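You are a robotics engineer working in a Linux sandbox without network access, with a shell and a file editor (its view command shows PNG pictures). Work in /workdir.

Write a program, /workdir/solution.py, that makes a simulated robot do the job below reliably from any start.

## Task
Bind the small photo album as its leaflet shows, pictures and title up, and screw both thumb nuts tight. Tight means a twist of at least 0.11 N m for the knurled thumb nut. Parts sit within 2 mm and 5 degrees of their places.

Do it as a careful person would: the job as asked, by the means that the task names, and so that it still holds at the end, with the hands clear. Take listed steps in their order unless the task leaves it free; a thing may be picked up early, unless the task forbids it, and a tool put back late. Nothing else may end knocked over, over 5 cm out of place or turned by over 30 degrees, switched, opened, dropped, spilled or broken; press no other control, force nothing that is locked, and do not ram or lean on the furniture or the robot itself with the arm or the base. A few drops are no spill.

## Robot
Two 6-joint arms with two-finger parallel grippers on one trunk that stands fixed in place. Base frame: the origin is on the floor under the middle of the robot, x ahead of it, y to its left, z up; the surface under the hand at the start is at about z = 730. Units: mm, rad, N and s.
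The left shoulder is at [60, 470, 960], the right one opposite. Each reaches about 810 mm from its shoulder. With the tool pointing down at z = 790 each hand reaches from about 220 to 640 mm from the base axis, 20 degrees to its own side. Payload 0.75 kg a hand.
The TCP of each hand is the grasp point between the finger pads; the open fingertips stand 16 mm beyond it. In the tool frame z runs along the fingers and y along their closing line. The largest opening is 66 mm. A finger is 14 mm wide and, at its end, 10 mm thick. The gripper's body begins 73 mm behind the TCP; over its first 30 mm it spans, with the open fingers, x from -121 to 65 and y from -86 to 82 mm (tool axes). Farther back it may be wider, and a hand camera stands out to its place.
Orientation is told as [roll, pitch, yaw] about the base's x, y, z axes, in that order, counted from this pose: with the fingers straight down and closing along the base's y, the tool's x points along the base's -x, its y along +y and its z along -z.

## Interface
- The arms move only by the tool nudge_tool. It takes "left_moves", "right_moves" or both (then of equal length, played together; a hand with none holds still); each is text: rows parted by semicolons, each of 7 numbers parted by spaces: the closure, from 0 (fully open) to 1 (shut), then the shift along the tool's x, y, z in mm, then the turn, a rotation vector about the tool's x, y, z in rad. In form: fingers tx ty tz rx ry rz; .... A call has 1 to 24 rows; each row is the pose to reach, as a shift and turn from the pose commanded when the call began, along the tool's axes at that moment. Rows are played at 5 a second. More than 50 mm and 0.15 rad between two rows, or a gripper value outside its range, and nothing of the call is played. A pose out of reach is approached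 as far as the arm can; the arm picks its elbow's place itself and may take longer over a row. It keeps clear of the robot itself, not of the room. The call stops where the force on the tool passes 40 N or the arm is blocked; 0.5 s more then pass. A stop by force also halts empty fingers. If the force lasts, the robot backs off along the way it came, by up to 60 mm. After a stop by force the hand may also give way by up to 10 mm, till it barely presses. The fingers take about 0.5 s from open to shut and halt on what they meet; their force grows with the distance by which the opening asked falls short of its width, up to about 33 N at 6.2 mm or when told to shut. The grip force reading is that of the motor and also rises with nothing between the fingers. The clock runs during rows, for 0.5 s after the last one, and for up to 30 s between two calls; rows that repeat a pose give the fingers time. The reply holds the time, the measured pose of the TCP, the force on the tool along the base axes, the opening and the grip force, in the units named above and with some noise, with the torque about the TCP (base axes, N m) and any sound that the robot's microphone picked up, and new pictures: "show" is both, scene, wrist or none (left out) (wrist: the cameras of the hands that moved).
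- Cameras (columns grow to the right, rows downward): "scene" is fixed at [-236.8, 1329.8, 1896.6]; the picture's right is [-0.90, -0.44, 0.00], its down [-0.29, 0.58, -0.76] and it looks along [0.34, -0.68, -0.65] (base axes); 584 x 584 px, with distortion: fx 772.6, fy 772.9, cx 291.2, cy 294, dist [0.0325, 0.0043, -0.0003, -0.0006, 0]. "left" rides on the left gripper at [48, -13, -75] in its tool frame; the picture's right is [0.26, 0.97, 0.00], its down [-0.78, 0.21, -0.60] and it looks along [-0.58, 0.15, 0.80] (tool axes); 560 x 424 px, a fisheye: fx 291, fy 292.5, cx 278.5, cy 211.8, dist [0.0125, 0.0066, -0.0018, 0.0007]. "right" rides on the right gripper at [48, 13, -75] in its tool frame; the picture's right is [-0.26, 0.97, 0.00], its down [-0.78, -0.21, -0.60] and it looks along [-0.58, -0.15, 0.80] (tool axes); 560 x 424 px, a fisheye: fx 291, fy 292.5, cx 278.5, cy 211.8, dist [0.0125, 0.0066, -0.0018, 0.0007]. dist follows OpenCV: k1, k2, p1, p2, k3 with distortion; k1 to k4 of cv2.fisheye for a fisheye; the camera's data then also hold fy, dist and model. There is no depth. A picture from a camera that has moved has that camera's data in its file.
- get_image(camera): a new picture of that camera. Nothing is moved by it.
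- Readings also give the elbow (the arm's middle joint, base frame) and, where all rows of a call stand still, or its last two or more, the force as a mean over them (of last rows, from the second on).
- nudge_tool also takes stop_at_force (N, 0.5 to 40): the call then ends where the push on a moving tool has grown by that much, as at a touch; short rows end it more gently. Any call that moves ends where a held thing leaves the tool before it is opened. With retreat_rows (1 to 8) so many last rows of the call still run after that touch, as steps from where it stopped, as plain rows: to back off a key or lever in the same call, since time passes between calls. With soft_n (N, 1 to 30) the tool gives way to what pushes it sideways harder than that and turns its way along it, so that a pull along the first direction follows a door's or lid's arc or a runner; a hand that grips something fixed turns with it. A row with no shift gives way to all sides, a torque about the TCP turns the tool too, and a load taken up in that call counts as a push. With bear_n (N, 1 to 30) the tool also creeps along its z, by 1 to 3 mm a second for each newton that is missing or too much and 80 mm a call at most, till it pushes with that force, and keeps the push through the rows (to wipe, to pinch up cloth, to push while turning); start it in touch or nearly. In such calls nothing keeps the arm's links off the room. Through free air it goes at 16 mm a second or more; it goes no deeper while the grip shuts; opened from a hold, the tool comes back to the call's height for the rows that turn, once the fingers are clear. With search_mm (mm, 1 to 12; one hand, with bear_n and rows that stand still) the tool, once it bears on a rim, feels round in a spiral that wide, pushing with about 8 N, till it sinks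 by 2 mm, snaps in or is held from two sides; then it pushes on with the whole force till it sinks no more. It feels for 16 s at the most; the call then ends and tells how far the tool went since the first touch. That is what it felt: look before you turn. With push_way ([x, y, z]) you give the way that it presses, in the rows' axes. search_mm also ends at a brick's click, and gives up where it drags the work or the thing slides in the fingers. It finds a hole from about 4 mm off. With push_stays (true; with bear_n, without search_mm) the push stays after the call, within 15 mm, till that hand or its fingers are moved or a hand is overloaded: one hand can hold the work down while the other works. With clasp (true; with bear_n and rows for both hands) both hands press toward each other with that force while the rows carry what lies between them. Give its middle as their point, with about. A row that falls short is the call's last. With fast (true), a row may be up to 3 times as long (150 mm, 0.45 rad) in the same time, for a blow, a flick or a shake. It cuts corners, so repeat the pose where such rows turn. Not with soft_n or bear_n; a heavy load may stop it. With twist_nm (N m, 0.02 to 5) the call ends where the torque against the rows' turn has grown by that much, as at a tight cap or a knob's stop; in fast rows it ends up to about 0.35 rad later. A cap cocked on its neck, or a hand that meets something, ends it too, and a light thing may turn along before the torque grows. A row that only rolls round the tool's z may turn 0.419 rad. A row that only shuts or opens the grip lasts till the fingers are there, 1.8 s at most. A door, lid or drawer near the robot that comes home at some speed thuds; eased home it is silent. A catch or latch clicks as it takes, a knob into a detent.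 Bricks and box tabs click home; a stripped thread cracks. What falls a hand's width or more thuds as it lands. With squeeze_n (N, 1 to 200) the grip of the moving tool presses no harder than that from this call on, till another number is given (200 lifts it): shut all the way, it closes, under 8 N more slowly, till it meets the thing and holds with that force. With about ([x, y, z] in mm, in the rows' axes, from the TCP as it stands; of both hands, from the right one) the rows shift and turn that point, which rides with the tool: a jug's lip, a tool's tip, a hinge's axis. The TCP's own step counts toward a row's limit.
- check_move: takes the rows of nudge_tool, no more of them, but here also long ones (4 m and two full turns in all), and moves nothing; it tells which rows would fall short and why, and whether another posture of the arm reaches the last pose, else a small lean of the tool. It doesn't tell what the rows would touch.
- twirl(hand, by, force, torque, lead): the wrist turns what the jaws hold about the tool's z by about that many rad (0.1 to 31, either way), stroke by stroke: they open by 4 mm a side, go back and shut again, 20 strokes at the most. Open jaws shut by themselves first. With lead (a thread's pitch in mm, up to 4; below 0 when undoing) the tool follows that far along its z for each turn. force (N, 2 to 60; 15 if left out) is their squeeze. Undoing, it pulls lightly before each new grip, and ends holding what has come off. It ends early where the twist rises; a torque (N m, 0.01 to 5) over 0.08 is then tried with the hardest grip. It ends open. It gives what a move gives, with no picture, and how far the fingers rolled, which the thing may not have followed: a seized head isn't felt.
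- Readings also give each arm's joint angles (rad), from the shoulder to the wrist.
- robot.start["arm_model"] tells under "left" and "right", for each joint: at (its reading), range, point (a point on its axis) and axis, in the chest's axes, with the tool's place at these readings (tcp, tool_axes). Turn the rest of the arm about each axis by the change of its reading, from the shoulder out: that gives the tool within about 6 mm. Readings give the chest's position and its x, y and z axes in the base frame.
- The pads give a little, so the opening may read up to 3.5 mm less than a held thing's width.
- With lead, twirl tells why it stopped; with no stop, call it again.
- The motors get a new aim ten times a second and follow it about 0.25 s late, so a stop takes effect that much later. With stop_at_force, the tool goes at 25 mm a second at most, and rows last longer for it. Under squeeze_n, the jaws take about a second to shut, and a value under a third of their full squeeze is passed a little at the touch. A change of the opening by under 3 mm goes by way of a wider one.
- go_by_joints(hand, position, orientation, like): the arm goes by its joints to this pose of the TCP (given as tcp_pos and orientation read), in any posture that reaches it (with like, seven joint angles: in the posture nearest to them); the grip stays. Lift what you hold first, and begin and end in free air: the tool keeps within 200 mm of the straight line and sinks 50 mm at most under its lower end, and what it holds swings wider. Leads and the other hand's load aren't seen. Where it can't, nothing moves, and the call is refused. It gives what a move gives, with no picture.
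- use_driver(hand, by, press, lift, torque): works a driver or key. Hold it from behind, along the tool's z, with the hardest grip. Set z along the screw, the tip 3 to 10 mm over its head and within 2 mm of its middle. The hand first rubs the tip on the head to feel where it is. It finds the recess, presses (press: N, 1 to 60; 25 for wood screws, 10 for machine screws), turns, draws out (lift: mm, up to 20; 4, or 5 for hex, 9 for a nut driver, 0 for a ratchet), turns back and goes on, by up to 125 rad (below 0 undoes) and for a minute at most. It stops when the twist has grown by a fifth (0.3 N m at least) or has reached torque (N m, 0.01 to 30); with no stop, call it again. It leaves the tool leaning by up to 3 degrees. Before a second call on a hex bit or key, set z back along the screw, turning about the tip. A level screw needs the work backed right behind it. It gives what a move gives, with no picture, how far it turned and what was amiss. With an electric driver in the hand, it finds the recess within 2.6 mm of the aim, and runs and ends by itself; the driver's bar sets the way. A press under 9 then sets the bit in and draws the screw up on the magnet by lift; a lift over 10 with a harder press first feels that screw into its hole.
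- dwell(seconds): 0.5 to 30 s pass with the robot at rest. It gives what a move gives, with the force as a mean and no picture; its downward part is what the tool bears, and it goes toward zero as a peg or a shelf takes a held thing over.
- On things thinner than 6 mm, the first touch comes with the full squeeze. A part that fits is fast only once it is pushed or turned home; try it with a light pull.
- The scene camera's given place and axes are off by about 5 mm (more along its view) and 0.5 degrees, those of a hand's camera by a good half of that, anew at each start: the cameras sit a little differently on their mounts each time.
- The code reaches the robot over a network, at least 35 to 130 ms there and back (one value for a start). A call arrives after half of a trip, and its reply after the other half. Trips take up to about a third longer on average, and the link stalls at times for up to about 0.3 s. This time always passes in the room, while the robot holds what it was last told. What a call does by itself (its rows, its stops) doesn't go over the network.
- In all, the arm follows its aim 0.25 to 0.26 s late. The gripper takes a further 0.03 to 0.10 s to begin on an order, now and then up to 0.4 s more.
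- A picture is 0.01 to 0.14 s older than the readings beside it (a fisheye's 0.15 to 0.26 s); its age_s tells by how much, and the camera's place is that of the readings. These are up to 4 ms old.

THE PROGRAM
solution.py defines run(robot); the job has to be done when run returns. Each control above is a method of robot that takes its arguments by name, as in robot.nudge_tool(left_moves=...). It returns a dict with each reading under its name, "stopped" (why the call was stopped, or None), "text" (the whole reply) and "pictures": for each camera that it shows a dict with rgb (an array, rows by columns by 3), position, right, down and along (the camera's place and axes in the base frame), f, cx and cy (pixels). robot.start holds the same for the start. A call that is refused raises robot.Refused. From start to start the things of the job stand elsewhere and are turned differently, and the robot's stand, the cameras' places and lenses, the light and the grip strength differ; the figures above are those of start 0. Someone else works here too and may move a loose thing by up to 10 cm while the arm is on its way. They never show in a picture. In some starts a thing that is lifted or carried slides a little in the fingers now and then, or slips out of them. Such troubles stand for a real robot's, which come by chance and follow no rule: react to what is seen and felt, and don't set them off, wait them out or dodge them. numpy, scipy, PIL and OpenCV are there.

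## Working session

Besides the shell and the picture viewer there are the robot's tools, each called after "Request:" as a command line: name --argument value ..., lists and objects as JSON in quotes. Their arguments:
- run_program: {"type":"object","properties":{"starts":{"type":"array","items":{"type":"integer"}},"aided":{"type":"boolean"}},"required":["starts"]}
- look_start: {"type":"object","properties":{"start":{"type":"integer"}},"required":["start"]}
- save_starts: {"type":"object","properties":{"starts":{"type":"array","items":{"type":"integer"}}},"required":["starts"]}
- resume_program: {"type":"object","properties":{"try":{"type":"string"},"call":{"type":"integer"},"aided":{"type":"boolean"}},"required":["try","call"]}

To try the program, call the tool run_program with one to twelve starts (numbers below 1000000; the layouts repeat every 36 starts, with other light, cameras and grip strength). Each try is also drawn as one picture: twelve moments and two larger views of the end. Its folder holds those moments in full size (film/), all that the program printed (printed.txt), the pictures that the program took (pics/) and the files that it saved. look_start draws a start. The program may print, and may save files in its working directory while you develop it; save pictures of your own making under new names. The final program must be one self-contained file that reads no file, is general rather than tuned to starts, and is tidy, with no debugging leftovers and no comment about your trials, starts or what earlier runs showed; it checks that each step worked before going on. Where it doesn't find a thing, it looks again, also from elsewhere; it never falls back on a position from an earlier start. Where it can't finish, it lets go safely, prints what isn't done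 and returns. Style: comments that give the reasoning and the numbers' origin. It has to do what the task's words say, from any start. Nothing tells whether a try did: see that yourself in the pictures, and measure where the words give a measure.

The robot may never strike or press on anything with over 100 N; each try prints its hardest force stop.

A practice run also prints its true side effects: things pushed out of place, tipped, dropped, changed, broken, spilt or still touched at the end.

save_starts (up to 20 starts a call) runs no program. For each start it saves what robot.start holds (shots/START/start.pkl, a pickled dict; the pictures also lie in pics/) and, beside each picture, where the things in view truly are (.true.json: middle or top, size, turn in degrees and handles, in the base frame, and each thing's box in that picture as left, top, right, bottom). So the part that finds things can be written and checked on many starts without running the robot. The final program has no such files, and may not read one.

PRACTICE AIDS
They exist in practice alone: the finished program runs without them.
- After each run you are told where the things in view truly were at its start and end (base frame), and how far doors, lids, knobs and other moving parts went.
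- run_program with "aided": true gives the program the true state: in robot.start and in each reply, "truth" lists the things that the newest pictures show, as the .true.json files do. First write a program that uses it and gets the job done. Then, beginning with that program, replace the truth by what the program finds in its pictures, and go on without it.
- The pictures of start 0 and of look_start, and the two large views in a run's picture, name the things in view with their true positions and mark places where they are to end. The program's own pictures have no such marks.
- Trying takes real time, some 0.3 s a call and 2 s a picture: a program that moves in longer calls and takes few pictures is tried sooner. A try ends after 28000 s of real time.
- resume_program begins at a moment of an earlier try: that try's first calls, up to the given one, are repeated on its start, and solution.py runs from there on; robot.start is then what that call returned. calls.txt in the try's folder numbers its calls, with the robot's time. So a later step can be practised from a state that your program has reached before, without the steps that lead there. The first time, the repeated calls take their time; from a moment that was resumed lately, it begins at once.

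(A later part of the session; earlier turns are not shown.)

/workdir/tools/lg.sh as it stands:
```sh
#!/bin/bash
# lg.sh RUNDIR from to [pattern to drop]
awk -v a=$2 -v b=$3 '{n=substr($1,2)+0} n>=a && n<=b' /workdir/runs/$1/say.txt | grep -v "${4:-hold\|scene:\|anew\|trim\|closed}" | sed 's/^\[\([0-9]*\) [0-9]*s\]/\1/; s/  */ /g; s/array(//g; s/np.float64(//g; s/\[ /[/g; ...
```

```bash
cd /workdir; grep -H "SETBACK" runs/029_*/say.txt | cut -c1-170; echo; W=220 tools/lg.sh 029_start32 0 300 'over\|  in \|down \[' | cut -c1-260 | tail -60
```

```text
runs/029_start27/say.txt:[164 55s] SETBACK the blue page comes up with the spacer
runs/029_start27/say.txt:[201 60s] SETBACK the spacer comes up with the blue page
runs/029_start27/say.txt:[233 64s] SETBACK the blue page comes up with the spacer
runs/029_start27/say.txt:[260 69s] SETBACK the left hand was stopped in row 7 (left hand): the held thing left the tool; the commanded pose is now the measured one
runs/029_start27/say.txt:[290 74s] SETBACK the blue page comes up with the spacer
runs/029_start27/say.txt:[323 80s] SETBACK the spacer comes up with the blue page
runs/029_start27/say.txt:[353 85s] SETBACK the blue page comes up with the spacer
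runs/029_start27/say.txt:[381 91s] SETBACK the fingers missed the spacer
runs/029_start27/say.txt:[415 97s] SETBACK the blue page comes up with the spacer
runs/029_start27/say.txt:[443 103s] SETBACK the left hand was stopped in row 2 (left hand): the held thing left the tool; the commanded pose is now the measured one
runs/029_start27/say.txt:[476 108s] SETBACK the blue page comes up with the spacer
runs/029_start27/say.txt:[570 116s] SETBACK the blue page doesn't go onto the posts
runs/029_start27/say.txt:[620 123s] SETBACK the blue page comes up with the spacer
runs/029_start28/say.txt:[274 50s] SETBACK the spacer comes up with the yellow page
runs/029_start28/say.txt:[304 54s] SETBACK the spacer has slipped
runs/029_start28/say.txt:[429 67s] SETBACK the spacer comes up with the yellow page
runs/029_start28/say.txt:[460 71s] SETBACK the yellow page comes up with the spacer
runs/029_start28/say.txt:[492 76s] SETBACK the yellow page comes up with the spacer
runs/029_start28/say.txt:[608 99s] SETBACK the spacer comes up with the yellow page
runs/029_start28/say.txt:[645 103s] SETBACK the yellow page comes up with the spacer
runs/029_start28/say.txt:[677 108s] SETBACK the yellow page comes up with the spacer
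runs/029_start28/say.txt:[722 117s] SETBACK the yellow page comes up with the spacer
runs/029_start28/say.txt:[835 143s] SETBACK the spacer comes up with the yellow page
runs/029_start28/say.txt:[866 149s] SETBACK the yellow page comes up with the spacer
runs/029_start28/say.txt:[896 155s] SETBACK the yellow page comes up with the spacer
runs/029_start28/say.txt:[929 160s] SETBACK the yellow page comes up with the spacer
runs/029_start30/say.txt:[736 67s] SETBACK the nut doesn't go onto its post
runs/029_start32/say.txt:[245 44s] SETBACK the right hand was stopped in row 4 (left hand): the held thing left the tool; the commanded pose is now the measured one
runs/029_start33/say.txt:[258 44s] SETBACK the yellow page comes up with the spacer
runs/029_start33/say.txt:[608 79s] SETBACK the fingers missed the front cover
runs/029_start33/say.txt:[629 83s] SETBACK the fingers missed the front cover
runs/029_start33/say.txt:[652 88s] SETBACK the fingers missed the front cover
runs/029_start33/say.txt:[673 92s] SETBACK the fingers missed the front cover
runs/029_start33/say.txt:[694 97s] SETBACK the fingers missed the front cover
runs/029_start33/say.txt:[716 102s] SETBACK the fingers missed the front cover
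runs/029_start33/say.txt:[738 106s] SETBACK the fingers missed the front cover
runs/029_start33/say.txt:[760 112s] SETBACK the fingers missed the front cover
runs/029_start33/say.txt:[781 117s] SETBACK the fingers missed the front cover
runs/029_start33/say.txt:[804 122s] SETBACK the fingers missed the front cover
runs/029_start33/say.txt:[826 127s] SETBACK the fingers missed the front cover
runs/029_start33/say.txt:[847 130s] SETBACK the fingers missed the front cover
runs/029_start34/say.txt:[556 58s] SETBACK there is no nut on the post
runs/029_start34/say.txt:[660 65s] SETBACK there is no nut on the post
runs/029_start35/say.txt:[284 55s] SETBACK the fingers missed the yellow page

75 closed 56.9 [0.6 -0.8 -2.6 0.2 0. -0.2]
77 hold [0.2 0.1 0.1 -0.9 0.3 0.1] n127 0.78 56.9
82 hold [-0.2 0.1 -0.3 0.8 2. 0.1] n123 0.77 56.9
85 hold [0.1 0. -0.1 0.1 0. -0.] n124 0.77 56.9
85 trim 0 worst 0.35
87 hold [0. -0. -0. -0.1 0. -0.] n123 0.76 56.9
95 PLACED blue page ([0.1, 0.8, 0.8, 1.4, 0.5, 0.2]), 258, 0.8))
95 DONE blue page
95 PLAN Grasp spacer left cost 0.9 at [331.4 196.9 745.9 -2.2 0.9 93.5] n367 off 15 tilt 14 ask 2 lift 0.0 direct
103 anew Grasp spacer left cost 0.9 at [331.1 196.7 745.7 -0.6 0.3 93.4] n171 off 15 tilt 15 ask 1 lift 0.0 direct
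106 trim 0 worst 0.82
109 closed 13.7 [0.1 0.8 0.2 0.1 0. 0.]
111 hold [-0.9 0.1 1. 0. -0.2 -0.4] n44 0.64 13.7
116 hold [-0.1 0. 0. 0. 0. 0.2] n54 0.79 13.7
119 hold [0.1 -0. -0. 0. 0. 0.] n55 0.80 13.7
125 trim 6 worst 1.57
127 hold [-0.3 -0.1 0.4 0. -0.2 -0.] n50 0.74 13.7
135 PLACED spacer ([0.7, 0.5, -0.2, 0.2, -0.4, 0.]), 142, 0.78))
135 DONE spacer
137 PLAN Grasp orange page right cost 0.7 at [553.4 -134.6 746.7 0.1 -0.4 14.7] n344 off 35 tilt 5 ask 0 lift 0.0 direct
143 anew Grasp orange page right cost 0.7 at [553. -134.8 747.1 1.3 -0.2 14.7] n292 off 35 tilt 5 ask 0 lift 0.9 direct
147 trim 1 worst 0.70
150 closed 57.2 [-0.1 -1.2 -0.1 -0. -0.2 0.2]
152 hold [0.3 0.5 1.8 -0.8 -1.1 1.] n126 0.71 57.2
156 hold [-0.2 -0. 0.2 -0. -0.1 -0.] n123 0.69 57.2
159 hold [-0. -0. 0. -0.1 -0. -0.] n121 0.68 57.2
160 trim 1 worst 0.31
162 hold [0. -0. -0. 0.1 -0. 0.] n126 0.71 57.2
170 PLACED orange page ([0.8, 0.2, 0.8, 0.9, 0.1, 0.2]), 303, 0.79))
170 DONE orange page
172 PLAN Grasp spacer left cost 1.1 at [307.6 121.4 730. -1.2 0.4 98.2] n326 off 35 tilt 10 ask 1 lift 2.2 direct
178 anew Grasp spacer left cost 1.3 at [307.9 121.3 729.6 -1. 0.1 98.2] n194 off 35 tilt 10 ask 1 lift 2.9 direct
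181 trim 0 worst 0.78
184 closed 14.0 [3. -1.2 -2. 0.1 0.6 -0.4]
186 hold [0.6 0.3 0.4 0. -0. -0.] n54 0.75 14.0
191 hold [-0.1 -0. 0.1 0. 0.1 -0.] n58 0.80 14.0
194 hold [-0.1 -0.1 0.2 -0. 0.1 0.] n58 0.80 14.0
197 trim 3 worst 0.40
199 hold [0. 0. -0.1 -0. -0.2 -0.1] n55 0.76 14.0
207 PLACED spacer ([1.2, -0.9, -0.5, -0.1, -0.6, -0.2]), 175, 0.77))
207 DONE spacer
207 PLAN Grasp yellow page left cost 4.5 at [454.9 238.8 750.4 0.6 -0.6 130.8] n176 off 45 tilt 21 ask 0 lift 0.0 
215 anew Grasp yellow page left cost 4.5 at [454.2 239. 750.1 1. -0.8 130.9] n246 off 45 tilt 21 ask 0 lift 0.0 
219 trim 1 worst 0.57
222 closed 56.6 [-0.5 -0.2 -4.1 -0.1 -0.1 -0.6]
224 hold [1. -0.1 0.4 -0.4 -0.2 -0.3] n104 0.62 56.6
224 rider? spacer up 33 0.45 down 50 0.44
224 rider? spacer up 40 0.47 down 10 0.09
224 parting [300. 100. 830. 0. -0. 165.] [-51.7 87.2 6. -177.4 48.2 140.5] [-50.9 217.2 6. -177.4 48.2 140.5] [0.84 0.78 1.14 0.18 1.55 -2.53] [0.78 0.74 1.45 1.05 1.02 -2.]
230 hold [-0.3 -0.2 -0.3 0.3 0.7 0.] n110 0.66 56.6
236 gripped [1.3 -0.1 0.3 -0.2 0.3 -0.2] 14.5
236 variant 0 way [-0.75 0.66 0.]
236 start A [0.99 -0.88 -2.71] [-0.36 -0.25 -0.2] B [0. 0. 0.] [0. 0. 0.] FA [1.02 -1.17 1.62] FB [4.35 10.62 2.64] 57.0 14.5
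237 pull 8 A [1.59 0.74 -2.69] [-0.14 -0.25 0.17] B [-0.2 1.51 -0.01] [0.08 -0.21 0.33] FA [0.62 0.69 1.41] FB [1.54 -6.02 -1.26] 57.0 14.5
238 pull 16 A [2.98 4.22 -3.16] [0.25 -0.33 -0.26] B [-2.6 5.32 -0.93] [-0.37 0.05 1.12] FA [0.23 2.96 0.4] FB [-1.45 -14.08 -2.48] 57.0 14.5
239 pull 24 A [3.46 6.32 -2.83] [0.61 -0.19 -0.28] B [-4.7 8.27 -1.65] [-0.52 0.01 1.51] FA [-0.9 5.25 -0.03] FB [1.72 -16.14 -4.13] 57.0 14.5
240 ! nudge_tool stopped in row 4 (left hand): the held thing left the tool
245 SETBACK the right hand was stopped in row 4 (left hand): the held thing left the tool
253 hold [-0.4 1.5 3.5 4.6 0.2 -0.3] n20 0.19 34.0
253 hold [1.9 8.8 -4.1 -0.8 1.2 0.6] n44 0.35 34.0
```

View /workdir/runs/029_start33/film.png

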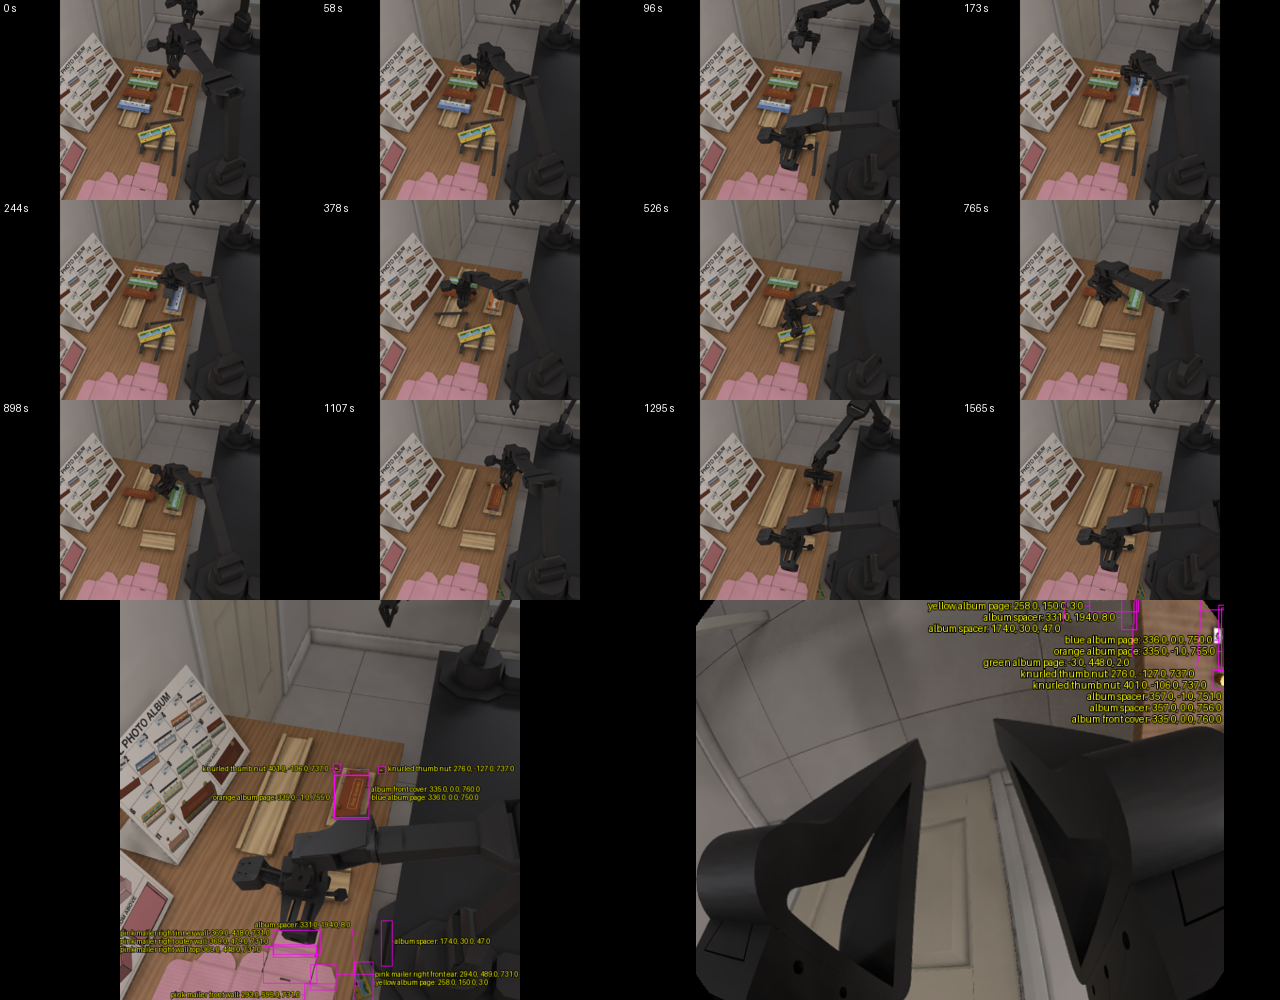

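```bash
cd /workdir; W=220 tools/lg.sh 029_start33 225 610 'trim' | cut -c1-230
```

```text
229 PLACED spacer ([-0.4, 0.2, 0.8, -1.5, -0.1, 0.2]), 172, 0.82))
229 DONE spacer
229 PLAN Grasp yellow page left cost 1.1 at [389.1 235.8 748.6 -0. -1.4 33.3] n418 off 15 tilt -6 ask 0 lift 0.0 direct
235 anew Grasp spacer left cost 0.9 at [353.8 300.8 754.7 -1. -4.8 89.8] n159 off 15 tilt 15 ask 1 lift 0.0 
235 PLAN Grasp spacer left cost 0.1 at [353.8 300.8 754.7 -1. -4.8 89.8] n159 off 15 tilt 15 ask 1 lift 0.0 
244 anew Grasp spacer left cost 0.1 at [354. 301.8 755.1 -0.3 -4.6 89.8] n173 off 15 tilt 15 ask 0 lift 0.0 
248 down [-0.1 -0.4 -0.1 -0. -0.1 0.2]
250 closed 13.6 [0. -0.4 0. -0. -0. 0.2]
252 hold [-1.3 0.3 -0.1 0. 0.3 0.2] n56 0.78 13.6
252 rider? yellow page up 66 0.76 down 10 0.11
258 SETBACK the yellow page comes up with the spacer
269 scene: yel [389, 235, 749, -1, -2, 33] n188; spa [354, 301, 753, 0, -4, 90] n278; spa [438, 271, 747, 0, 0, 95] n153; gre [538, -82, 748, 0, 0, 0] n468; fro [540, 6, 748, 3, 0, -1] n549; thu [403, -110, 732, -1, 0, 0
269 PLAN Grasp yellow page left cost 1.2 at [389.3 235. 748.6 -1.4 -1.6 32.6] n188 off 15 tilt -2 ask 0 lift 0.0 direct
276 anew Grasp yellow page left cost 1.2 at [389.1 234.2 748.6 -0.9 -1.3 32.4] n282 off 15 tilt -1 ask 0 lift 0.0 direct
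281 down [0.3 -0.4 0.2 0.6 -0.4 -0.7]
283 closed 57.1 [0.3 -0.5 0. 0.7 -0.5 -0.7]
285 hold [-0.2 -0.1 0.6 1.7 -0.4 -0.7] n116 0.69 57.1
285 rider? spacer up 23 0.51 down 0 0.00
285 rider? spacer up 5 0.08 down 15 0.21
291 hold [0. -0. 0.1 -0.5 0.1 0.] n113 0.68 57.1
294 hold [0. -0. -0. 0. -0. 0.] n114 0.68 57.1
294 over [-0.3 -0.1 3.6 -0.1 0.1 -0.]
296 hold [-0.2 -0. -0.1 -0.1 0. 0.] n113 0.68 57.1
296 in [-0.5 -1.1 -10.9 -0.2 0.2 -0.2] [-10.77 -11.19] lift 3.6
304 PLACED yellow page ([-0.1, -0.4, -0.1, 0.8, -0.2, 0.3]), 270, 0.72))
304 DONE yellow page
304 PLAN Grasp spacer left cost 0.1 at [438.1 270.7 747.2 0.3 0.4 94.8] n68 off 15 tilt 5 ask -0 lift 0.0 direct
310 anew Grasp spacer left cost 0.1 at [437.4 271.3 747.1 0.3 0.2 94.9] n176 off 15 tilt 5 ask -0 lift 0.0 direct
315 down [-0.6 1. 0. -0.2 0.1 0.1]
317 closed 13.9 [-0.6 0.7 0. -0.2 0.1 0.1]
319 hold [-0.7 0.2 0.9 0. -0.1 -0.2] n62 0.84 13.9
324 hold [-0.1 -0. 0.2 0. 0.1 0.1] n56 0.76 13.9
327 hold [-0. -0. 0.1 0. 0.1 0.] n55 0.75 13.9
333 over [-1.2 -0.7 -0.3 -0.4 -0.1 0.]
335 hold [-0.2 -0. 0.3 0. 0.1 0.1] n51 0.69 13.9
335 in [-1.1 -0.9 -9.6 -0.5 -0.2 0.1] [-9.76 -9.38] lift 6.6
343 PLACED spacer ([-1. , -0.2, 2.6, 0.7, 0.9, 0.4]), 159, 0.76))
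343 press down ([1.15, 0.99]), [3.53, 1.67]))
348 DONE spacer
351 PLAN Grasp green page right cost 4.2 at [537.9 -81.5 748.2 0.2 -0.1 0.1] n468 off 15 tilt 20 ask -0 lift 0.0 
357 anew Grasp green page right cost 4.2 at [539.1 -82.6 747.7 1.1 -0.1 -0.1] n224 off 15 tilt 20 ask -0 lift 0.0 
363 down [1.4 0. -0.7 -0.7 0.6 0.7]
365 closed 56.8 [2.9 -0.4 0.7 -0.6 0.9 0.6]
367 hold [0.2 -0.1 0.2 0.7 -0.3 0.4] n94 0.80 56.8
367 lay down [542.5 -119.5 746. 0. -0. 0.]
371 hold [0.1 0. -0. -0. 0. -0.] n95 0.80 56.8
377 PLAN Grasp green page right cost 0.7 at [542.5 -119.5 746. 0. -0. 0.] n224 off 15 tilt 5 ask 0 lift 0.0 direct
384 anew Grasp green page right cost 0.7 at [541.6 -119.6 747.7 1. -0.3 -0.2] n256 off 15 tilt 5 ask -0 lift 0.0 direct
388 down [-0.7 -0.2 -0.9 -0.3 -0.1 0.4]
390 closed 56.9 [-1.1 0. -0.6 -0.5 -0.2 0.4]
392 hold [0.5 -0.1 0.2 -0.2 -0.2 0.4] n116 0.77 56.9
396 hold [-0.1 -0. 0.1 -0.1 -0. -0.1] n120 0.79 56.9
399 hold [-0. -0. 0. 0. -0. -0.] n119 0.79 56.9
405 over [0.3 -1.2 0.1 0.4 -0.3 -0.1]
407 hold [0. 0. -0.1 0. 0.1 -0.] n119 0.79 56.9
407 in [0.3 -0.6 -11.1 0.6 -0. 0.2] [-10.97 -10.9] lift 2.5
415 PLACED green page ([-1.2, 0.2, 1.7, 4.3, 0.1, -0.]), 279, 0.86))
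415 press down ([1.16, 1.15]), [3.43, 3.21]))
423 DONE green page
423 search for spacer
466 scene: spa [416, -6, 765, 1, 5, 149] n180; fro [540, 7, 748, -2, 0, 0] n453; thu [403, -111, 730, -3, 1, 0] n105; thu [278, -130, 729, 3, -3, 0] n103 | rests [[542, 6, 90], [371, 264, 4]]
468 PLAN Grasp spacer left cost 4.0 at [416.3 -5.7 764.9 1.1 5. 148.9] n180 off 25 tilt 10 ask 1 lift 0.0 
475 anew Grasp spacer left cost 4.1 at [416.4 -6.4 764. 0.8 4.2 149.7] n140 off 25 tilt 9 ask 1 lift 0.0 
482 down [-0.1 -0.1 -0.3 0.3 0. -0.6]
484 closed 13.8 [-0. -0.2 0.2 0.3 0. -0.5]
486 hold [-0.2 -0.3 0.2 -0. 0.1 -0.] n38 0.49 13.7
486 hold [-6.2 -0.6 -1. -0. -1.3 0.3] n39 0.52 13.7
486 rider? front cover up 1 0.03 down 14 0.43
486 lay down [554.5 144.5 746. 0. -0. 150.]
490 hold [-1.6 -0. -0.1 -0. -0.4 0.1] n34 0.45 13.7
490 hold [-1.7 -0.1 -0.3 -0. -0.3 0.1] n34 0.45 13.7
496 PLAN Grasp spacer left cost 0.2 at [554.5 144.5 746. 0. -0. 150.] n140 off 25 tilt 5 ask 0 lift 0.0 direct
503 anew Grasp spacer left cost 0.3 at [547.9 148. 753.8 -1.7 4.4 150.3] n141 off 25 tilt 4 ask -2 lift 0.0 direct
508 down [-1. -0.2 -0.3 -0.2 -0.2 0.]
510 closed 13.6 [-0.6 -1.1 0.7 0.1 -0.1 0.]
512 hold [0.3 -0.1 -0.9 -0. -0.9 -0.1] n30 0.39 13.6
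512 hold [-10.4 -0.8 -3.9 -0. -3.3 0.5] n31 0.42 13.6
516 hold [2.5 -0.3 -0.9 -0. 2.3 -0.4] n37 0.48 13.6
516 hold [-7.5 -1.9 -7.4 -0. 3.4 -0.7] n38 0.45 13.6
519 hold [-0.4 -0.2 -0.6 -0. 0.4 -0.1] n37 0.43 13.6
519 hold [-1.4 -0.7 -2.8 -0. 1.5 -0.4] n39 0.41 13.6
522 over [0.5 -0.2 -2.5 -0.3 1. -0.1]
524 hold [0.7 -0.1 -0.2 -0. 0.6 -0.1] n38 0.42 13.6
524 hold [0.5 -0.2 -0.7 -0. 0.9 -0.2] n38 0.41 13.6
524 in [1.1 0.1 -11.9 -0.1 1.8 -0.2] [-9.98 -13.74] lift 0.0
532 PLACED spacer ([-0.1, 0.9, -0.3, -0.3, 0.5, 0.8]), 73, 0.32))
532 DONE spacer
532 PLAN Grasp front cover left cost 3.8 at [541.5 6.8 747.7 0. 0.6 -0.3] n256 off 65 tilt 19 ask 0 lift 0.0 direct
538 anew Grasp front cover left cost 3.5 at [541.8 6.9 746.6 -0.1 -0.3 -0.1] n291 off 75 tilt 15 ask 0 lift 0.0 direct
546 down [4.4 4.1 5.2 -0.8 1.3 -0.4]
548 closed 57.5 [4.2 3.8 5.2 -0.7 1.1 -0.4]
550 hold [1.3 -2.9 -3.5 2.9 3.7 -1.2] n78 0.42 57.5
550 hold [2.6 -5.3 0.9 -0.3 -0.1 -3.8] n116 0.62 57.5
550 lay down [542.5 168.5 746. 0. -0. 15.]
554 hold [-0.1 -0. -0.1 0. 0.1 -0.1] n139 0.74 57.5
560 PLAN Grasp front cover left cost 0.3 at [542.5 168.5 746. 0. -0. 15.] n291 off 5 tilt 5 ask 0 lift 0.0 direct
567 anew Grasp front cover left cost 0.4 at [539.1 166.7 745.9 0.1 -0.7 15.2] n276 off 5 tilt 6 ask 0 lift 0.0 direct
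573 down [-0.1 0.4 1. 0.1 0. -0.3]
575 closed 56.7 [-0.2 -0. 0.9 0.2 -0.1 -0.3]
577 hold [-0.7 0.3 1.4 -0.9 0.4 -0.2] n120 0.73 56.7
581 hold [0.4 0. -0.1 0.2 0. 0.] n112 0.68 56.7
583 ! nudge_tool None ['heard: thud, thud, thud']
584 hold [-0.3 -0. 0.2 -0.1 -0. -0.] n111 0.68 56.7
588 over [0.2 0.1 1.2 -0.5 -0.3 0.2]
590 ! nudge_tool None ['heard: thud, thud, thud']
590 hold [0.5 0.1 -0.3 0. 0. 0.1] n109 0.66 56.7
590 in [0.8 0.4 -8.5 -0.5 -0.2 0.2] [-8.89 -8.5] lift 5.1
597 PLACED front cover ([0.5, 0.3, -10. , -0.4, 0.2, 0.1]), 261, 0.76))
597 PLAN Grasp front cover left cost 43.2 at [338.8 -4.7 758. -0.4 0.2 -90.7] n260 off 35 tilt 5 ask -0 lift 12.5 direct
602 anew Grasp front cover left cost 40.1 at [338.9 -4.4 758.4 -0.4 0.2 -90.7] n292 off 35 tilt 5 ask -0 lift 12.1 direct
606 down [-0.9 0.6 2.8 -0. -0.1 -0.2]
608 closed 0.1 [-1.1 0.6 2.7 -0. -0.1 -0.2]
608 SETBACK the fingers missed the front cover
```

```bash
cd /workdir
cat src/a_geometry.py src/g_arm.py
```

```text
"""Bind the small photo album: stack its leaves on the two posts and tighten both thumb nuts.

The arms' readings are some millimetres and degrees off, and a hole clears a post by about half a
millimetre. So the program first learns the arms' errors from the hand cameras' pictures of the
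parts, then measures every part on the table, in the hand and on the stack by fitting its known
edges to a picture. Units are mm, rad and N; a pose is a 4 x 4 matrix in the base frame.
"""
import contextlib
import functools
import itertools

import cv2
import numpy as np
from scipy.spatial.transform import Rotation


# ------------------------------------------------------------------------------------ geometry

def turn(vector):
    """The rotation matrix of a rotation vector."""
    return cv2.Rodrigues(np.array(vector, float))[0]


def turn_of(matrix):
    """The rotation vector of a rotation matrix."""
    return Rotation.from_matrix(matrix).as_rotvec()


def unit(vector):
    return vector / np.linalg.norm(vector, axis=-1, keepdims=True)


def pose(shift=(0, 0, 0), rotation=(0, 0, 0)):
    """A pose from a shift and a rotation, which is a vector or a matrix."""
    result = np.eye(4)
    result[:3, :3] = turn(rotation) if np.ndim(rotation) == 1 else rotation
    result[:3, 3] = shift
    return result


def inverse(place):
    return pose(-place[:3, 3] @ place[:3, :3], place[:3, :3].T)


def carry(place, points):
    """Points given in a pose's own axes, in the axes that the pose is given in."""
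    return np.asarray(points, float) @ place[:3, :3].T + place[:3, 3]


def step_between(start, end):
    """Shift and turn (six numbers) from one pose to another, along the axes of the first."""
    relative = inverse(start) @ end
    return np.r_[relative[:3, 3], turn_of(relative[:3, :3])]


def stepped(place, step):
    return place @ pose(step[:3], step[3:])


def raised(place, height):
    return pose((0, 0, height)) @ place


def flat_pose(x, y, z, yaw):
    return pose((x, y, z), (0, 0, yaw))


def yaw_of(place):
    return np.arctan2(place[1, 0], place[0, 0])


def lean_of(place):
    """The angle between a pose's z axis and the vertical, whichever way it points."""
    return np.arccos(min(1.0, abs(place[2, 2])))


def spread(*sigmas):
    """A covariance from standard deviations."""
    return np.diag(np.square(np.array(sigmas, float)))


def grid(xs, ys, z=0.0):
    """All points (x, y, z) of a level grid, as an array of rows (y) by columns (x) by 3."""
    x, y = np.meshgrid(xs, ys)
    return np.dstack([x, y, np.full(x.shape, float(z))])
# ------------------------------------------------------------------------------------ the arms

TRAVEL_HEIGHT = 875.0       # of the TCP: what it holds clears the robot's stand and the posts
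# While a joint turns backward or forward, its aim leads it by about this much (rad), against its
# friction and the arm's weight; the shoulder's lead also grows with its load. These are first
# values, and each arm learns its own as it moves.
LEADS = np.array([[-2.5, -16, -12.5, -2, -3, -2], [2.5, 4, 2, 2, 3, 3]]) / 1000
LEADS_PER_LOAD = np.array([[0, -12, 0, 0, 0, 0], [0, -3, 0, 0, 0, 0]]) / 1000
LEAST_STEPS = np.array([1, 2, 3, 1, 1, 1]) / 1000       # a joint sticks or overshoots below these


class Setback(Exception):
    """A step didn't work out as planned; the job looks afresh and tries again."""


class Stopped(Setback):
    """The robot ended a move by itself; where it then aims is no longer known."""


def tool_pose(x, y, z, yaw, tilt=0.0):
    """Fingers down, the camera toward the yaw; a tilt lowers the camera's side."""
    return flat_pose(x, y, z, yaw + np.pi) @ pose(rotation=FINGERS_DOWN @ turn((0, -tilt, 0)))


def backed(tool, distance):
    """The tool drawn back upward, but in the plane between its fingers if it leans sideways."""
    return pose(unit((0, 0, 1) - tool[2, 1] * tool[:3, 1]) * distance) @ tool


class Arm:
    """Moves one hand to true poses, allowing for the arm's errors, its sag and its friction."""

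    def __init__(self, robot, side):
        self.robot, self.side = robot, side
        self.kinematics = Kinematics(robot.start, side)
        self.read(robot.start)
        self.aim, self.learnt, self.lessons = self.joints, LEADS.copy(), np.zeros((2, 6))
        self.closure, self.cast = 0.0, None

    def read(self, reply):
        # The tool's pose is read more finely than the joints are, so they are taken from it.
        rotation = Rotation.from_euler("xyz", reply[self.side + "_orientation"]).as_matrix()
        reading = pose(reply[self.side + "_tcp_pos"], rotation @ FINGERS_DOWN)
        joints = np.array(reply[self.side + "_joint angles"])[JOINTS]
        finer = self.kinematics.joints_for_reading(reading, joints)
        self.joints = joints if finer is None else finer
        self.opening = reply[self.side + "_gripper_width"]

    @property
    def tool(self):
        return self.kinematics.true_pose(self.joints)

    def leads(self, joints):
        return self.learnt + LEADS_PER_LOAD * self.kinematics.loads(joints)[0]

    @property
    def neutral(self):
        """The aims at which the joints press on nothing and their friction alone holds them."""
        return self.joints + self.leads(self.joints).mean(0)

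    def reaches(self, *places):
        return all(self.kinematics.joints_for(place) is not None for place in places)

    def joints_for(self, place):
        joints = self.kinematics.joints_for(place)
        if joints is None:
            raise Setback(f"the {self.side} hand can't reach {place[:3, 3].round()}")
        return joints

    def play(self, aims, **options):
        """Commands one row for each of the joints' aims. Rows count from the last command."""
        while len(aims):
            start = self.kinematics.read_pose(self.aim)
            steps = (step_between(start, self.kinematics.read_pose(aim)) for aim in aims[:24])
            steps = list(itertools.takewhile(lambda step: np.linalg.norm(step[3:]) < 3, steps))
            rows = ";".join(" ".join(f"{number:.5f}" for number in (self.closure, *step))
                            for step in steps)
            reply = self.robot.nudge_tool(**{self.side + "_moves": rows}, **options)
            self.aim, aims = aims[len(steps) - 1], aims[len(steps):]
            self.read(reply)
            record(self, 'play', reply)  # dbg
            if reply["stopped"] or "out of reach" in reply["text"]:
                self.aim = self.neutral
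                raise Stopped(f"the {self.side} hand was {reply['stopped'] or 'out of reach'}")
        return reply

    def take_aim(self):
        """Commands the arm to stay where it stands, so that its last command is known again."""
        self.aim = self.neutral
        reading = self.kinematics.read_pose(self.aim)
        orientation = Rotation.from_matrix(reading[:3, :3] @ FINGERS_DOWN).as_euler("xyz")
        self.read(self.robot.go_by_joints(
            hand=self.side, position=reading[:3, 3].tolist(), orientation=orientation.tolist(),
            like=np.insert(self.joints, 2, 0).tolist()))

    def follow(self, path, free=True):
        """Takes the joints along a path. Their aims first take up the friction, then lead them.

        `free` tells that the hand will touch nothing, so that the move shows the leads.
        """
        before, wanted = self.joints, path[-1] - self.joints
        way, lead = ((wanted > 0).astype(int), range(6)), self.aim - before
        usual = self.leads(path[-1])[way]
        # A joint that is still stuck under the usual lead needs more for a small step.
        stuck = free & ((lead - usual) * wanted > 0) & (abs(wanted) < 0.008)
        needed = np.where(abs(wanted) < LEAST_STEPS, self.aim - path[-1],
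                          np.where(stuck, lead, usual))
        self.play([joints + lead + (needed - lead) * min(1.0, (row + 1) / 2)
                   for row, joints in enumerate([before, *path])])
        # Joints stick and slip, so one move tells little: the leads are a running mean.
        moved = free & ((self.joints - before) * np.sign(wanted) > 0.008)
        self.lessons[way] += moved
        self.learnt[way] += (moved * np.clip(self.aim - self.joints - usual, -0.008, 0.008)
                             / np.minimum(self.lessons[way] + 2, 12))

    def relax(self):
        self.play([self.neutral] * 2)

    def trim(self, place, points, tolerance):
        """Brings points that ride with the tool over the spots where a pose would put them.

        The big joints stick and slip by more than a millimetre, so the wrist alone takes out a
        small miss. Returns how far the worst point still is off.
        """
        for left in range(6, -1, -1):
            tool, jacobian = self.kinematics.jacobian(self.joints)
            misses = (carry(place, points) - carry(self.tool, points))[:, :2]
            worst = np.linalg.norm(misses, axis=1).max()
            if worst < tolerance or not left:
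                say('      trim', 6 - left, 'worst %.2f' % worst)  # dbg
                return worst
            if worst > 4:
                self.glide(place, 3)
                continue
            slopes = np.vstack([(jacobian[:3, 3:].T + np.cross(jacobian[3:, 3:].T, lever)).T[:2]
                                for lever in np.asarray(points) @ tool[:3, :3].T])
            step = np.linalg.solve(slopes.T @ slopes + 400 * np.eye(3), slopes.T @ misses.ravel())
            self.follow([self.joints + np.r_[0, 0, 0, step] * share for share in self.eased(3)])

    @staticmethod
    def eased(rows):
        """Shares of a way that set off and arrive gently, at most 1.6 / rows apart."""
        rows = max(3, int(np.ceil(rows)))
        return (1 - np.cos(np.arange(1, rows + 1) * np.pi / rows)) / 2

    def glide(self, place, pace=20.0, free=True):
        """Goes straight to a pose nearby, at about `pace` mm a row.

        It goes slower where the joints turn by over 4 mrad a millimetre, or the arm would swing.
        """
        start = self.tool
        step = step_between(start, place)

        def path(shares):
            last = self.joints
            for share in shares:
                last = self.kinematics.joints_for_reading(stepped(start, step * share), last)
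                if last is None:
                    raise Setback(f"the {self.side} hand can't reach {place[:3, 3].round()}")
                yield last - self.kinematics.slack(last, self.kinematics.errors)

        turns = abs(list(path((0.5, 1)))[1] - self.joints)
        length = max(np.linalg.norm(step[:3]), turns[:3].max() / 0.004)
        rows = max(length / pace, np.linalg.norm(step[3:]) / 0.07)
        self.follow(list(path(self.eased(rows))), free)

    def sink(self, depth, pace):
        """Goes down from where the hand stands, so that a trim is kept, until it may touch."""
        self.glide(backed(self.tool, -depth), pace, free=False)

    def press(self, depth):
        """Lowers the shoulder alone, which drags nothing sideways; returns how far the hand sank.

        A hand that is held up presses with about a newton for each millimetre that it is short.
        """
        height, lever = self.tool[2, 3], self.kinematics.jacobian(self.joints)[1][2, 1]
        step = np.eye(6)[1] * -depth / lever
        self.follow([self.joints + step * share for share in self.eased(3)], free=False)
        return height - self.tool[2, 3]

    def touch_down(self, steps):
        """Presses down in steps of 5 mm until the hand is held up; returns whether it was."""
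        return any(self.press(5) < 1.0 for _ in range(steps))

    def roll(self, angle, pace=0.4, **options):
        """Turns the last joint alone, to an angle that counts anticlockwise from its middle."""
        goal = np.r_[self.aim[:5], angle * self.kinematics.unscrews]
        rows = int(abs(goal[5] - self.aim[5]) / pace) + 1
        return self.play([*np.linspace(self.aim, goal, rows + 1)[1:], goal], **options)

    def swing(self, goal):
        """Turns all joints evenly, which keeps a hand that points down at about its height."""
        way = [self.kinematics.read_pose(joints) for joints in np.linspace(self.joints, goal, 9)]
        steps = np.array([step_between(*pair) for pair in itertools.pairwise(way)])
        rows = 8 * np.linalg.norm(steps.reshape(-1, 2, 3) / [[27], [0.082]], axis=2).max()
        self.follow([self.joints + (goal - self.joints) * share for share in self.eased(rows)])

    def rise(self):
        """Goes up, and forward too if the fingers have reached under the edge of the stand."""
        x, _, z = self.tool[:3, 3]
        if z < TRAVEL_HEIGHT - 10:
            self.glide(pose((max(0.0, 230 - x), 0, TRAVEL_HEIGHT - z)) @ self.tool)

    def travel(self, place):
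        """Goes to a pose by way of the travelling height."""
        ways = [raised(place, max(0.0, TRAVEL_HEIGHT - less - place[2, 3])) for less in (0, 20, 40)]
        above = next((way for way in ways if self.reaches(way)), ways[0])
        goal = self.joints_for(above)
        self.rise()
        self.swing(goal)
        if above[2, 3] > place[2, 3]:
            self.glide(place)

    def park(self):
        """Draws the hand back to its own side, clear of the work and of the other arm."""
        side = np.sign(self.kinematics.shoulder[1])
        self.travel(tool_pose(330, side * 500, 980, np.pi))

    def grip(self, opening, **options):
        self.closure = np.clip(1 - opening / FULL_OPENING, 0, 1)
        self.play([self.aim] * 3, **options)

    def look(self):
        """A picture, taken after the arm has had time to come to rest."""
        picture = self.play([self.aim] * 2, show="wrist")["pictures"][self.side]
        view = View(self.kinematics, picture, self.joints, self.opening)
        if self.cast is not None:
            view.balance(self.cast)
        record(self, 'look', view)  # dbg
        return view
```

```bash
cd /workdir; cat src/h_scene.py
```

```text
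# ----------------------------------------------------------------------------------- the scene

PARTS_LEVEL = 747.0     # most parts lie on a rest, with their upper side at about this height
UNMOVED = spread(1.5, 1.5, 1, 0.02, 0.012, 0.015)       # how a part seems to move between postures


def shown(view, colour, points):
    """How likely each point is to show a material, and whether the picture holds it at all."""
    pixels = view.pixels(points).reshape(1, -1, 2)
    return sample(view.colour(colour), pixels)[0], sample(view.clear, pixels)[0] > 0


def share_shown(views, colour, points):
    likes, seen = np.hstack([shown(view, colour, points) for view in views])
    return (likes * seen).sum() / max(seen.sum(), len(points) / 5)


def plausible(fit):
    """Whether a part could rest there; the leaflet's drawings stand upright and higher."""
    lean = abs(fit.pose[2, 0]) if fit.shape is SPACER_STRIP else lean_of(fit.pose)
    return 715 < fit.pose[2, 3] < 800 and (fit.shape is NUT or lean < 0.7)


def sightings_in(view, shapes):
    """What a picture shows of these kinds of parts. The finds stay with the picture."""
    unsought = [shape for shape in shapes if shape not in view.sightings]
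    plan = Plan(view, PARTS_LEVEL) if unsought else None
    for shape in unsought:
        view.sightings[shape] = [Sighting(fit) for fit in find_in_view(shape, plan)
                                 if plausible(fit)]
    return [sighting for shape in shapes for sighting in view.sightings[shape]]


def jig_shown(view, place):
    """How clearly a picture shows pine around the back cover and posts on it, if it lies so."""
    rim = np.vstack([patch(190, 0, middle=(0, 42 * a)) for a in (-1, 1)])
    posts = [np.array([(x, HOLE_Y, z) for z in range(10, 33, 2)]) for x in (-HOLE_X, HOLE_X)]
    return (share_shown([view], "pine", carry(place, rim))
            * min(share_shown([view], "brass", carry(place, post)) for post in posts)) ** 2


def landmarks(views):
    """Sightings of the covers and pages, for a calibration; as yet they may differ by 45 mm."""
    shapes, chosen = [BACK_COVER, FRONT_COVER, *PAGES], []
    finds = [(view, sighting) for view in views for sighting in sightings_in(view, shapes)]
    for shape in shapes:
        own = sorted(((view, s, s.place()) for view, s in finds if s.key is shape),
                     key=lambda find: find[1].support)
        votes = np.array([jig_shown(view, place) if shape is BACK_COVER else sighting.support
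                          for view, sighting, place in own])
        if len(own) and votes.max() > 0.05:
            agree = np.array([[np.linalg.norm((a - b)[:2, 3]) < 45 and a[:3, 0] @ b[:3, 0] > 0.9
                               for *_, a in own] for *_, b in own])
            best = itertools.compress(own, agree[np.argmax(agree @ votes)])
            chosen += {view: sighting for view, sighting, _ in best}.values()
    return chosen


class Ground:
    """Where the pictures have shown free table and pine wood; newer pictures outweigh older."""

    CELL = 3.0
    SPOTS = grid(np.arange(100, 790, CELL), np.arange(-520, 680, CELL))

    def __init__(self):
        self.free, self.pine, self.table = np.zeros((3, *self.SPOTS.shape[:2]), np.float32)

    def add(self, view):
        eye = view.pose[:3, 3] - (0, 0, TABLE)
        slant = np.linalg.norm(self.SPOTS[..., :2] - eye[:2], axis=2) / eye[2]
        trust = np.clip(1.4 - slant, 0, 0.7)        # none beyond 55 degrees off the plumb
        for height in (TABLE + 15, TABLE + 1):      # a rest's top and foot
            pixels = view.pixels(self.SPOTS + (0, 0, height))
            weight = trust * sample(view.clear, pixels)
            pine, bare = (sample(view.colour(name), pixels) for name in ("pine", "bare"))
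            self.pine += weight * bare * (pine - 2 * (bare - pine) - self.pine) / 2
        self.free += weight * (sample(view.colour("table"), pixels) - self.free)
        # The table is what lies between the larger patches of its wood.
        wood = cv2.findNonZero(np.uint8(cv2.blur(self.free, (9, 9)) > 0.6))
        if wood is not None:
            cv2.fillConvexPoly(self.table, cv2.convexHull(wood), 1)

    def cells(self, points):
        """The indices of the cells that hold these points."""
        index = np.int32((points[..., :2] - self.SPOTS[0, 0, :2]) / self.CELL + 0.5)
        return tuple(np.clip(index[..., 1 - k], 0, self.free.shape[k] - 1) for k in (0, 1))

    def rests(self, jig):
        """Pose and length of each rest: the rectangle that takes in most pine and least table."""
        pine, found = self.pine * self.table, []
        pine[self.cells(carry(jig, patch(260, 104, step=2)))] = -0.3
        for length in REST_LENGTHS:
            size = (round(length / self.CELL) | 1, round(REST_WIDTH / self.CELL) | 1)
            best, place = 0.1 * size[0] * size[1], None
            for turned, place_of in turned_maps(pine, pine > 0.3, self.SPOTS, (self.CELL,) * 2,
                                                (40, 16), 1.5):
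                _, score, _, cell = cv2.minMaxLoc(box_sum(turned, size))
                if score > best:
                    best, place = score, raised(place_of(*cell), TABLE)
            if place is not None:
                found.append((place, length))
                pine[self.cells(carry(place, patch(length + 12, REST_WIDTH + 12, step=2)))] = -0.3
        return found


def same_spot(shape, place, other):
    if shape is NUT:
        return np.linalg.norm((place - other)[:2] @ (0, 0, NUT_HEIGHT / 2, 1)) < 14
    return overlap(place, other, shape.width) > 0.45


class Part:
    """A loose part as it was last seen."""

    def __init__(self, shape, place):
        self.shape, self.support = shape, 0
        self.seen = False       # by the latest pictures
        self.laid = False       # where it lies, by the robot
        self.riders = []        # the parts that came up with it when it was lifted
        self.put_at(place)

    def put_at(self, place):
        self.pose, self.covariance, self.views = place, spread(5, 5, 5, 0.1, 0.1, 0.1), []

    def take_over(self, fit):
        """Adopts a new fit, but keeps the pictures that showed the part better."""
        before = self.middle
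        self.pose, self.covariance, self.seen = fit.pose, fit.covariance, True
        moved = np.linalg.norm(self.middle - before)
        if moved > 5 or fit.support > 0.4 * self.support:
            self.support, self.views = fit.support, fit.views
        self.laid = self.laid and moved < 20

    @property
    def middle(self):
        return carry(self.pose, (0, 0, self.shape.height / 2))

    @property
    def may_be_rolled(self):
        """Whether a spacer may lean sideways, which the pictures hardly show.

        Rolled by over 11 degrees, its diagonal, it turns on in the jaws and levers the posts over.
        Only one that rests on two different heights can lie so, unless it was laid there with care.
        """
        pitch, roll = abs(self.pose[2, :2])
        return self.shape is SPACER_STRIP and not self.laid and (pitch > 0.035 or roll > 0.26)

    def is_at(self, place):
        return same_spot(self.shape, place, self.pose)

    def gap_over(self, points):
        """How far the part's underside is above each point; NaN where it isn't above or below."""
        up = self.pose[2, :3]
        own = carry(inverse(self.pose), points)
        gaps = -own[:, 2] / up[2]
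        inside = (abs(own + gaps[:, None] * up)[:, :2] < (LENGTH / 2, self.shape.width / 2)).all(1)
        return np.where(inside, gaps, np.nan)

    def meets(self, other):
        """Whether the two overlap as seen from above."""
        return other is not self and any(
            np.isfinite(flat.gap_over(carry(part.pose, part.shape.top(3)))).any()
            for flat, part in ((self, other), (other, self)) if flat.shape is not NUT)

    def is_wedged_in(self, page):
        """Whether this is a spacer that runs over a page's board and on under its photos."""
        if self.shape is not SPACER_STRIP or not page.shape.is_page:
            return False
        points = carry(self.pose, patch(LENGTH - 4, 6, SPACER, 2))
        x, y, _ = carry(inverse(page.pose), points).T
        board, photos = (points[(abs(x) < 80) & (low < y) & (y < high)]
                         for low, high in ((13, 27), (-24, 5)))
        return (len(board) > 15 and len(photos) > 40 and bool(self.views)
                and share_shown(self.views, "grey", board) > 0.6
                and share_shown(self.views, "grey", photos) < 0.2)

    def lies_on(self, other):
        """Whether this part is in the way of lifting another."""
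        if not self.meets(other):
            return False
        if self.is_wedged_in(other) or other.is_wedged_in(self):
            return self.shape.is_page
        if self in other.riders or other in self.riders:
            return self in other.riders
        if self.shape is NUT:
            return other.gap_over(self.middle[None])[0] < 0
        points = carry(other.pose, other.shape.top(3) * (1, 1, 0.5))
        gaps = self.gap_over(points) + self.shape.thickness / 2
        shared = np.isfinite(gaps)
        if shared.sum() < 3:
            return False
        evidence = np.clip(gaps[shared].mean() / 5, -1, 1)
        # Where a spacer meets a leaf, the colour tells better than the heights which is on top.
        for spacer, leaf, sign in ((self, other, 1), (other, self, -1)):
            if spacer.shape is SPACER_STRIP and leaf.shape not in (SPACER_STRIP, NUT):
                for view in spacer.views:
                    grey, seen = shown(view, "grey", points[shared])
                    evidence += sign * ((2 * grey - 1) * seen).sum() / (len(grey) + 40)
        return evidence > 0


class Scene:
    """The jig, the rests and the parts that are not yet on the posts."""

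    def __init__(self, jig):
        self.jig = flat_pose(*jig[:2, 3], JIG_TOP, yaw_of(jig))
        self.ground, self.rests, self.parts = Ground(), [], []
        self.stacked = []       # the leaves on the posts
        self.nutted = {}        # for each post that has a nut, by its x: whether that is tight

    @property
    def stack_height(self):
        """The height at which the next leaf will rest; a spacer is as thick as the photos."""
        return COVER + sum(shape.thickness for shape in self.stacked)

    @property
    def next_shape(self):
        return (LEAVES + [NUT])[len(self.stacked)]

    @property
    def free_post(self):
        return -HOLE_X if HOLE_X in self.nutted else HOLE_X

    def seats(self, shape):
        """The poses in which a part of this kind is in its place, if its turn were now."""
        if shape is NUT:
            return [self.post(self.free_post) @ flat_pose(0, 0, -NUT_SINKS, yaw)
                    for yaw in np.arange(12) * np.pi / 6]
        seat = self.jig @ pose((0, HOLE_Y - shape.hole_y, self.stack_height))
        return [seat, seat @ HALF_TURN] if shape is SPACER_STRIP else [seat]

    def post(self, x):
        """The pose of a post's tip."""
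        return self.jig @ pose((x, HOLE_Y, POST_TOP))

    def offsets(self, shape, place):
        """For each hole of a part at this pose: its distance from its post, and its height over
        the place where it belongs."""
        seat = min(self.seats(shape), key=lambda seat: -seat[:3, 0] @ place[:3, 0])
        misses = carry(place, shape.holes) - carry(seat, shape.holes)
        return np.linalg.norm(misses[:, :2], axis=1), misses[:, 2]

    def is_threaded(self, shape, place):
        """Whether the part whose turn it is has the posts through its holes, if it lies so."""
        aside, above = self.offsets(shape, place)
        if shape is NUT:    # one that stands beside the post is 8 mm from it at least
            return shape is self.next_shape and aside[0] < 6 and above[0] < NUT_SINKS + 2
        return (shape is self.next_shape and aside.max() < 3 and place[2, 2] > 0.95
                and -5 < above.min() and above.max() < POST_TOP - self.stack_height - 3)

    def is_over_seat(self, part):
        """Whether a loose part reaches over the stack."""
        points = carry(inverse(self.jig), carry(part.pose, part.shape.top()))
        over = (abs(points[:, :2]) < (LENGTH / 2 + 2, LEAF_WIDTH / 2 + 2)).all(1)
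        return (over & (points[:, 2] > self.stack_height + 1)).any()

    def surface(self, without):
        """Points, a millimetre apart, on the upper side of everything but one part."""
        fixtures = [(raised(self.jig, TABLE - JIG_TOP), JIG)]
        fixtures += [(place, rest_patches(length)) for place, length in self.rests]
        points = [carry(place, patch(length, width, height, 1, middle))
                  for place, patches in fixtures for length, width, height, middle in patches]
        # Beside a spacer the photos of the page below stand as high as the spacer will.
        top = self.stacked[-1] if self.stacked else BACK_COVER
        top = PAGES[0] if top.is_page else BACK_COVER
        things = [(top, raised(self.jig, self.stack_height - top.thickness))]
        things += [(NUT, self.post(x)) for x in self.nutted]
        things += [(part.shape, part.pose) for part in self.parts if part is not without]
        return np.vstack(points + [carry(place, shape.top(1)) for shape, place in things])

    def wedge_in(self, part):
        """The spacer, if any, that is stuck in a part."""
        return next((other for other in self.parts if other.is_wedged_in(part)), None)

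    def burden_of(self, part):
        """The first part, if any, that lies on a part or on the spacer that is stuck in it."""
        wedge = self.wedge_in(part)
        return next((other for other in self.parts if other is not part
                     and (other.lies_on(part) or wedge and other.lies_on(wedge))), None)

    def rider(self, part, lifted, view):
        """The neighbour, if any, that has come up with a part that is now at the pose `lifted`."""
        for other in filter(part.meets, self.parts):
            up, down = (Fit(other.shape, [view], move @ other.pose, spread(4, 4, 4, 0.1, 0.1, 0.05))
                        for move in (lifted @ inverse(part.pose), np.eye(4)))
            say('  rider?', other.shape.name, 'up %.0f %.2f down %.0f %.2f' % (up.support, up.share, down.support, down.share))  # dbg
            if (believable(up) and up.share > 0.45 and up.support > 1.3 * down.support
                    and not other.is_wedged_in(part)):
                return other
        return None

    def of(self, shape):
        return [part for part in self.parts if part.shape is shape]

    def update(self, views):
        """Takes in new pictures, made with empty hands."""
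        shapes, due = dict.fromkeys(LEAVES[len(self.stacked):] + [NUT]), self.next_shape
        for view in views:
            self.ground.add(view)
            sightings_in(view, shapes)
        self.rests = self.ground.rests(self.jig)
        parts = [part for shape in shapes for part in self.revise(shape, views)]
        if due in BLANKS and not any(part.shape is due and part.seen for part in parts):
            if blanks := self.revise(BLANKS[due], views):
                parts = blanks + [part for part in parts if part.shape is not due]
        self.parts = [part for part in parts if not self.is_mirage(part, parts)]

    def revise(self, shape, views):
        """The parts of one kind: those that the pictures confirm or at least don't rule out."""
        known, fits, found = self.of(shape), [], []
        finds = [(view, sighting) for view in views for sighting in sightings_in(view, [shape])]
        for view, sighting in sorted(finds, key=lambda find: -find[1].support):
            guess = sighting.place()
            on_table = self.ground.table[self.ground.cells(guess[:3, 3])]
            if on_table and not any(same_spot(shape, guess, fit.pose) for _, fit in fits):
                fit = confirmed(shape, views, guess, first_doubt(view, guess), shape is NUT)
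                fits += [(fit.support, fit)] if fit else []
        # What is known of a part counts too, unless a fresh find explains the pictures better.
        for part in known:
            part.seen = False
            fit = confirmed(shape, views, part.pose, part.covariance + UNMOVED)
            fits += [(1.2 * fit.support, fit)] if fit else []
        for _, fit in sorted(fits, key=lambda entry: -entry[0]):
            if not any(part.is_at(fit.pose) for part in found):
                found.append(next((part for part in known
                                   if part.is_at(fit.pose) and part not in found),
                                  Part(shape, fit.pose)))
                found[-1].take_over(fit)
        unseen = [part for part in known if part not in found
                  and not any(other.is_at(part.pose) for other in found)
                  and share_shown(views, "bare", carry(part.pose, shape.core)) < 0.35 + 0.3 * (shape is NUT)]
        parts = sorted(found, key=lambda part: -part.support) + unseen
        return parts if shape in (SPACER_STRIP, NUT) else parts[:1]

    def is_mirage(self, part, parts):
        """Whether a find is a part that is in its place already, or a spot in a photo."""
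        if part.shape is SPACER_STRIP and self.stacked:
            top = self.seats(SPACER_STRIP)[0]
            below = part.middle[2] < top[2, 3] - 1 or self.stacked[-1] is SPACER_STRIP
            aside = np.linalg.norm(carry(inverse(top), part.middle)[1:])
            return below and part.is_at(top) and aside < 9
        if part.shape is NUT:
            on_post = any(part.is_at(self.post(x)) for x in self.nutted)
            around = part.middle + ring(6) * 6
            return on_post or any((leaf.gap_over(around) > -PAGE_PHOTOS).all()
                                  for leaf in parts if leaf.shape.is_page)
        return False


def confirmed(shape, views, guess, doubt, any_way_up=False):
    """A fit to the four pictures that show a spot best, if two of them bear it out."""
    def worth(view):
        seen = shown(view, "bare", carry(guess, shape.top(10)))[1].mean()
        return seen / np.linalg.norm(view.pose[:3, 3] - guess[:3, 3]) ** 2 if seen > 0.25 else 0

    views = sorted(filter(worth, views), key=worth)[-4:]
    if len(views) < 2:
        return None
    fit = Fit(shape, views, guess, doubt)
    if any_way_up and believable(fit):
        fit = fit_nut(views, fit.pose)
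    least = (8, 0.5) if shape is NUT else (12, 0.25)
    agreeing = sum(w.sum() > least[0] and w.mean() > least[1] for w in fit.weights if len(w))
    solid = share_shown(views, "bare", carry(fit.pose, shape.core)) < 0.2
    if shape.is_blank:      # photos or a title would take up two fifths of one half
        halves = [carry(fit.pose, patch(150, 24, shape.thickness, middle=(0, y))) for y in (-9, 9)]
        solid = all(share_shown(views, shape.colour, half) > 0.8 for half in halves)
    return fit if believable(fit) and plausible(fit) and agreeing >= 2 and solid else None
```

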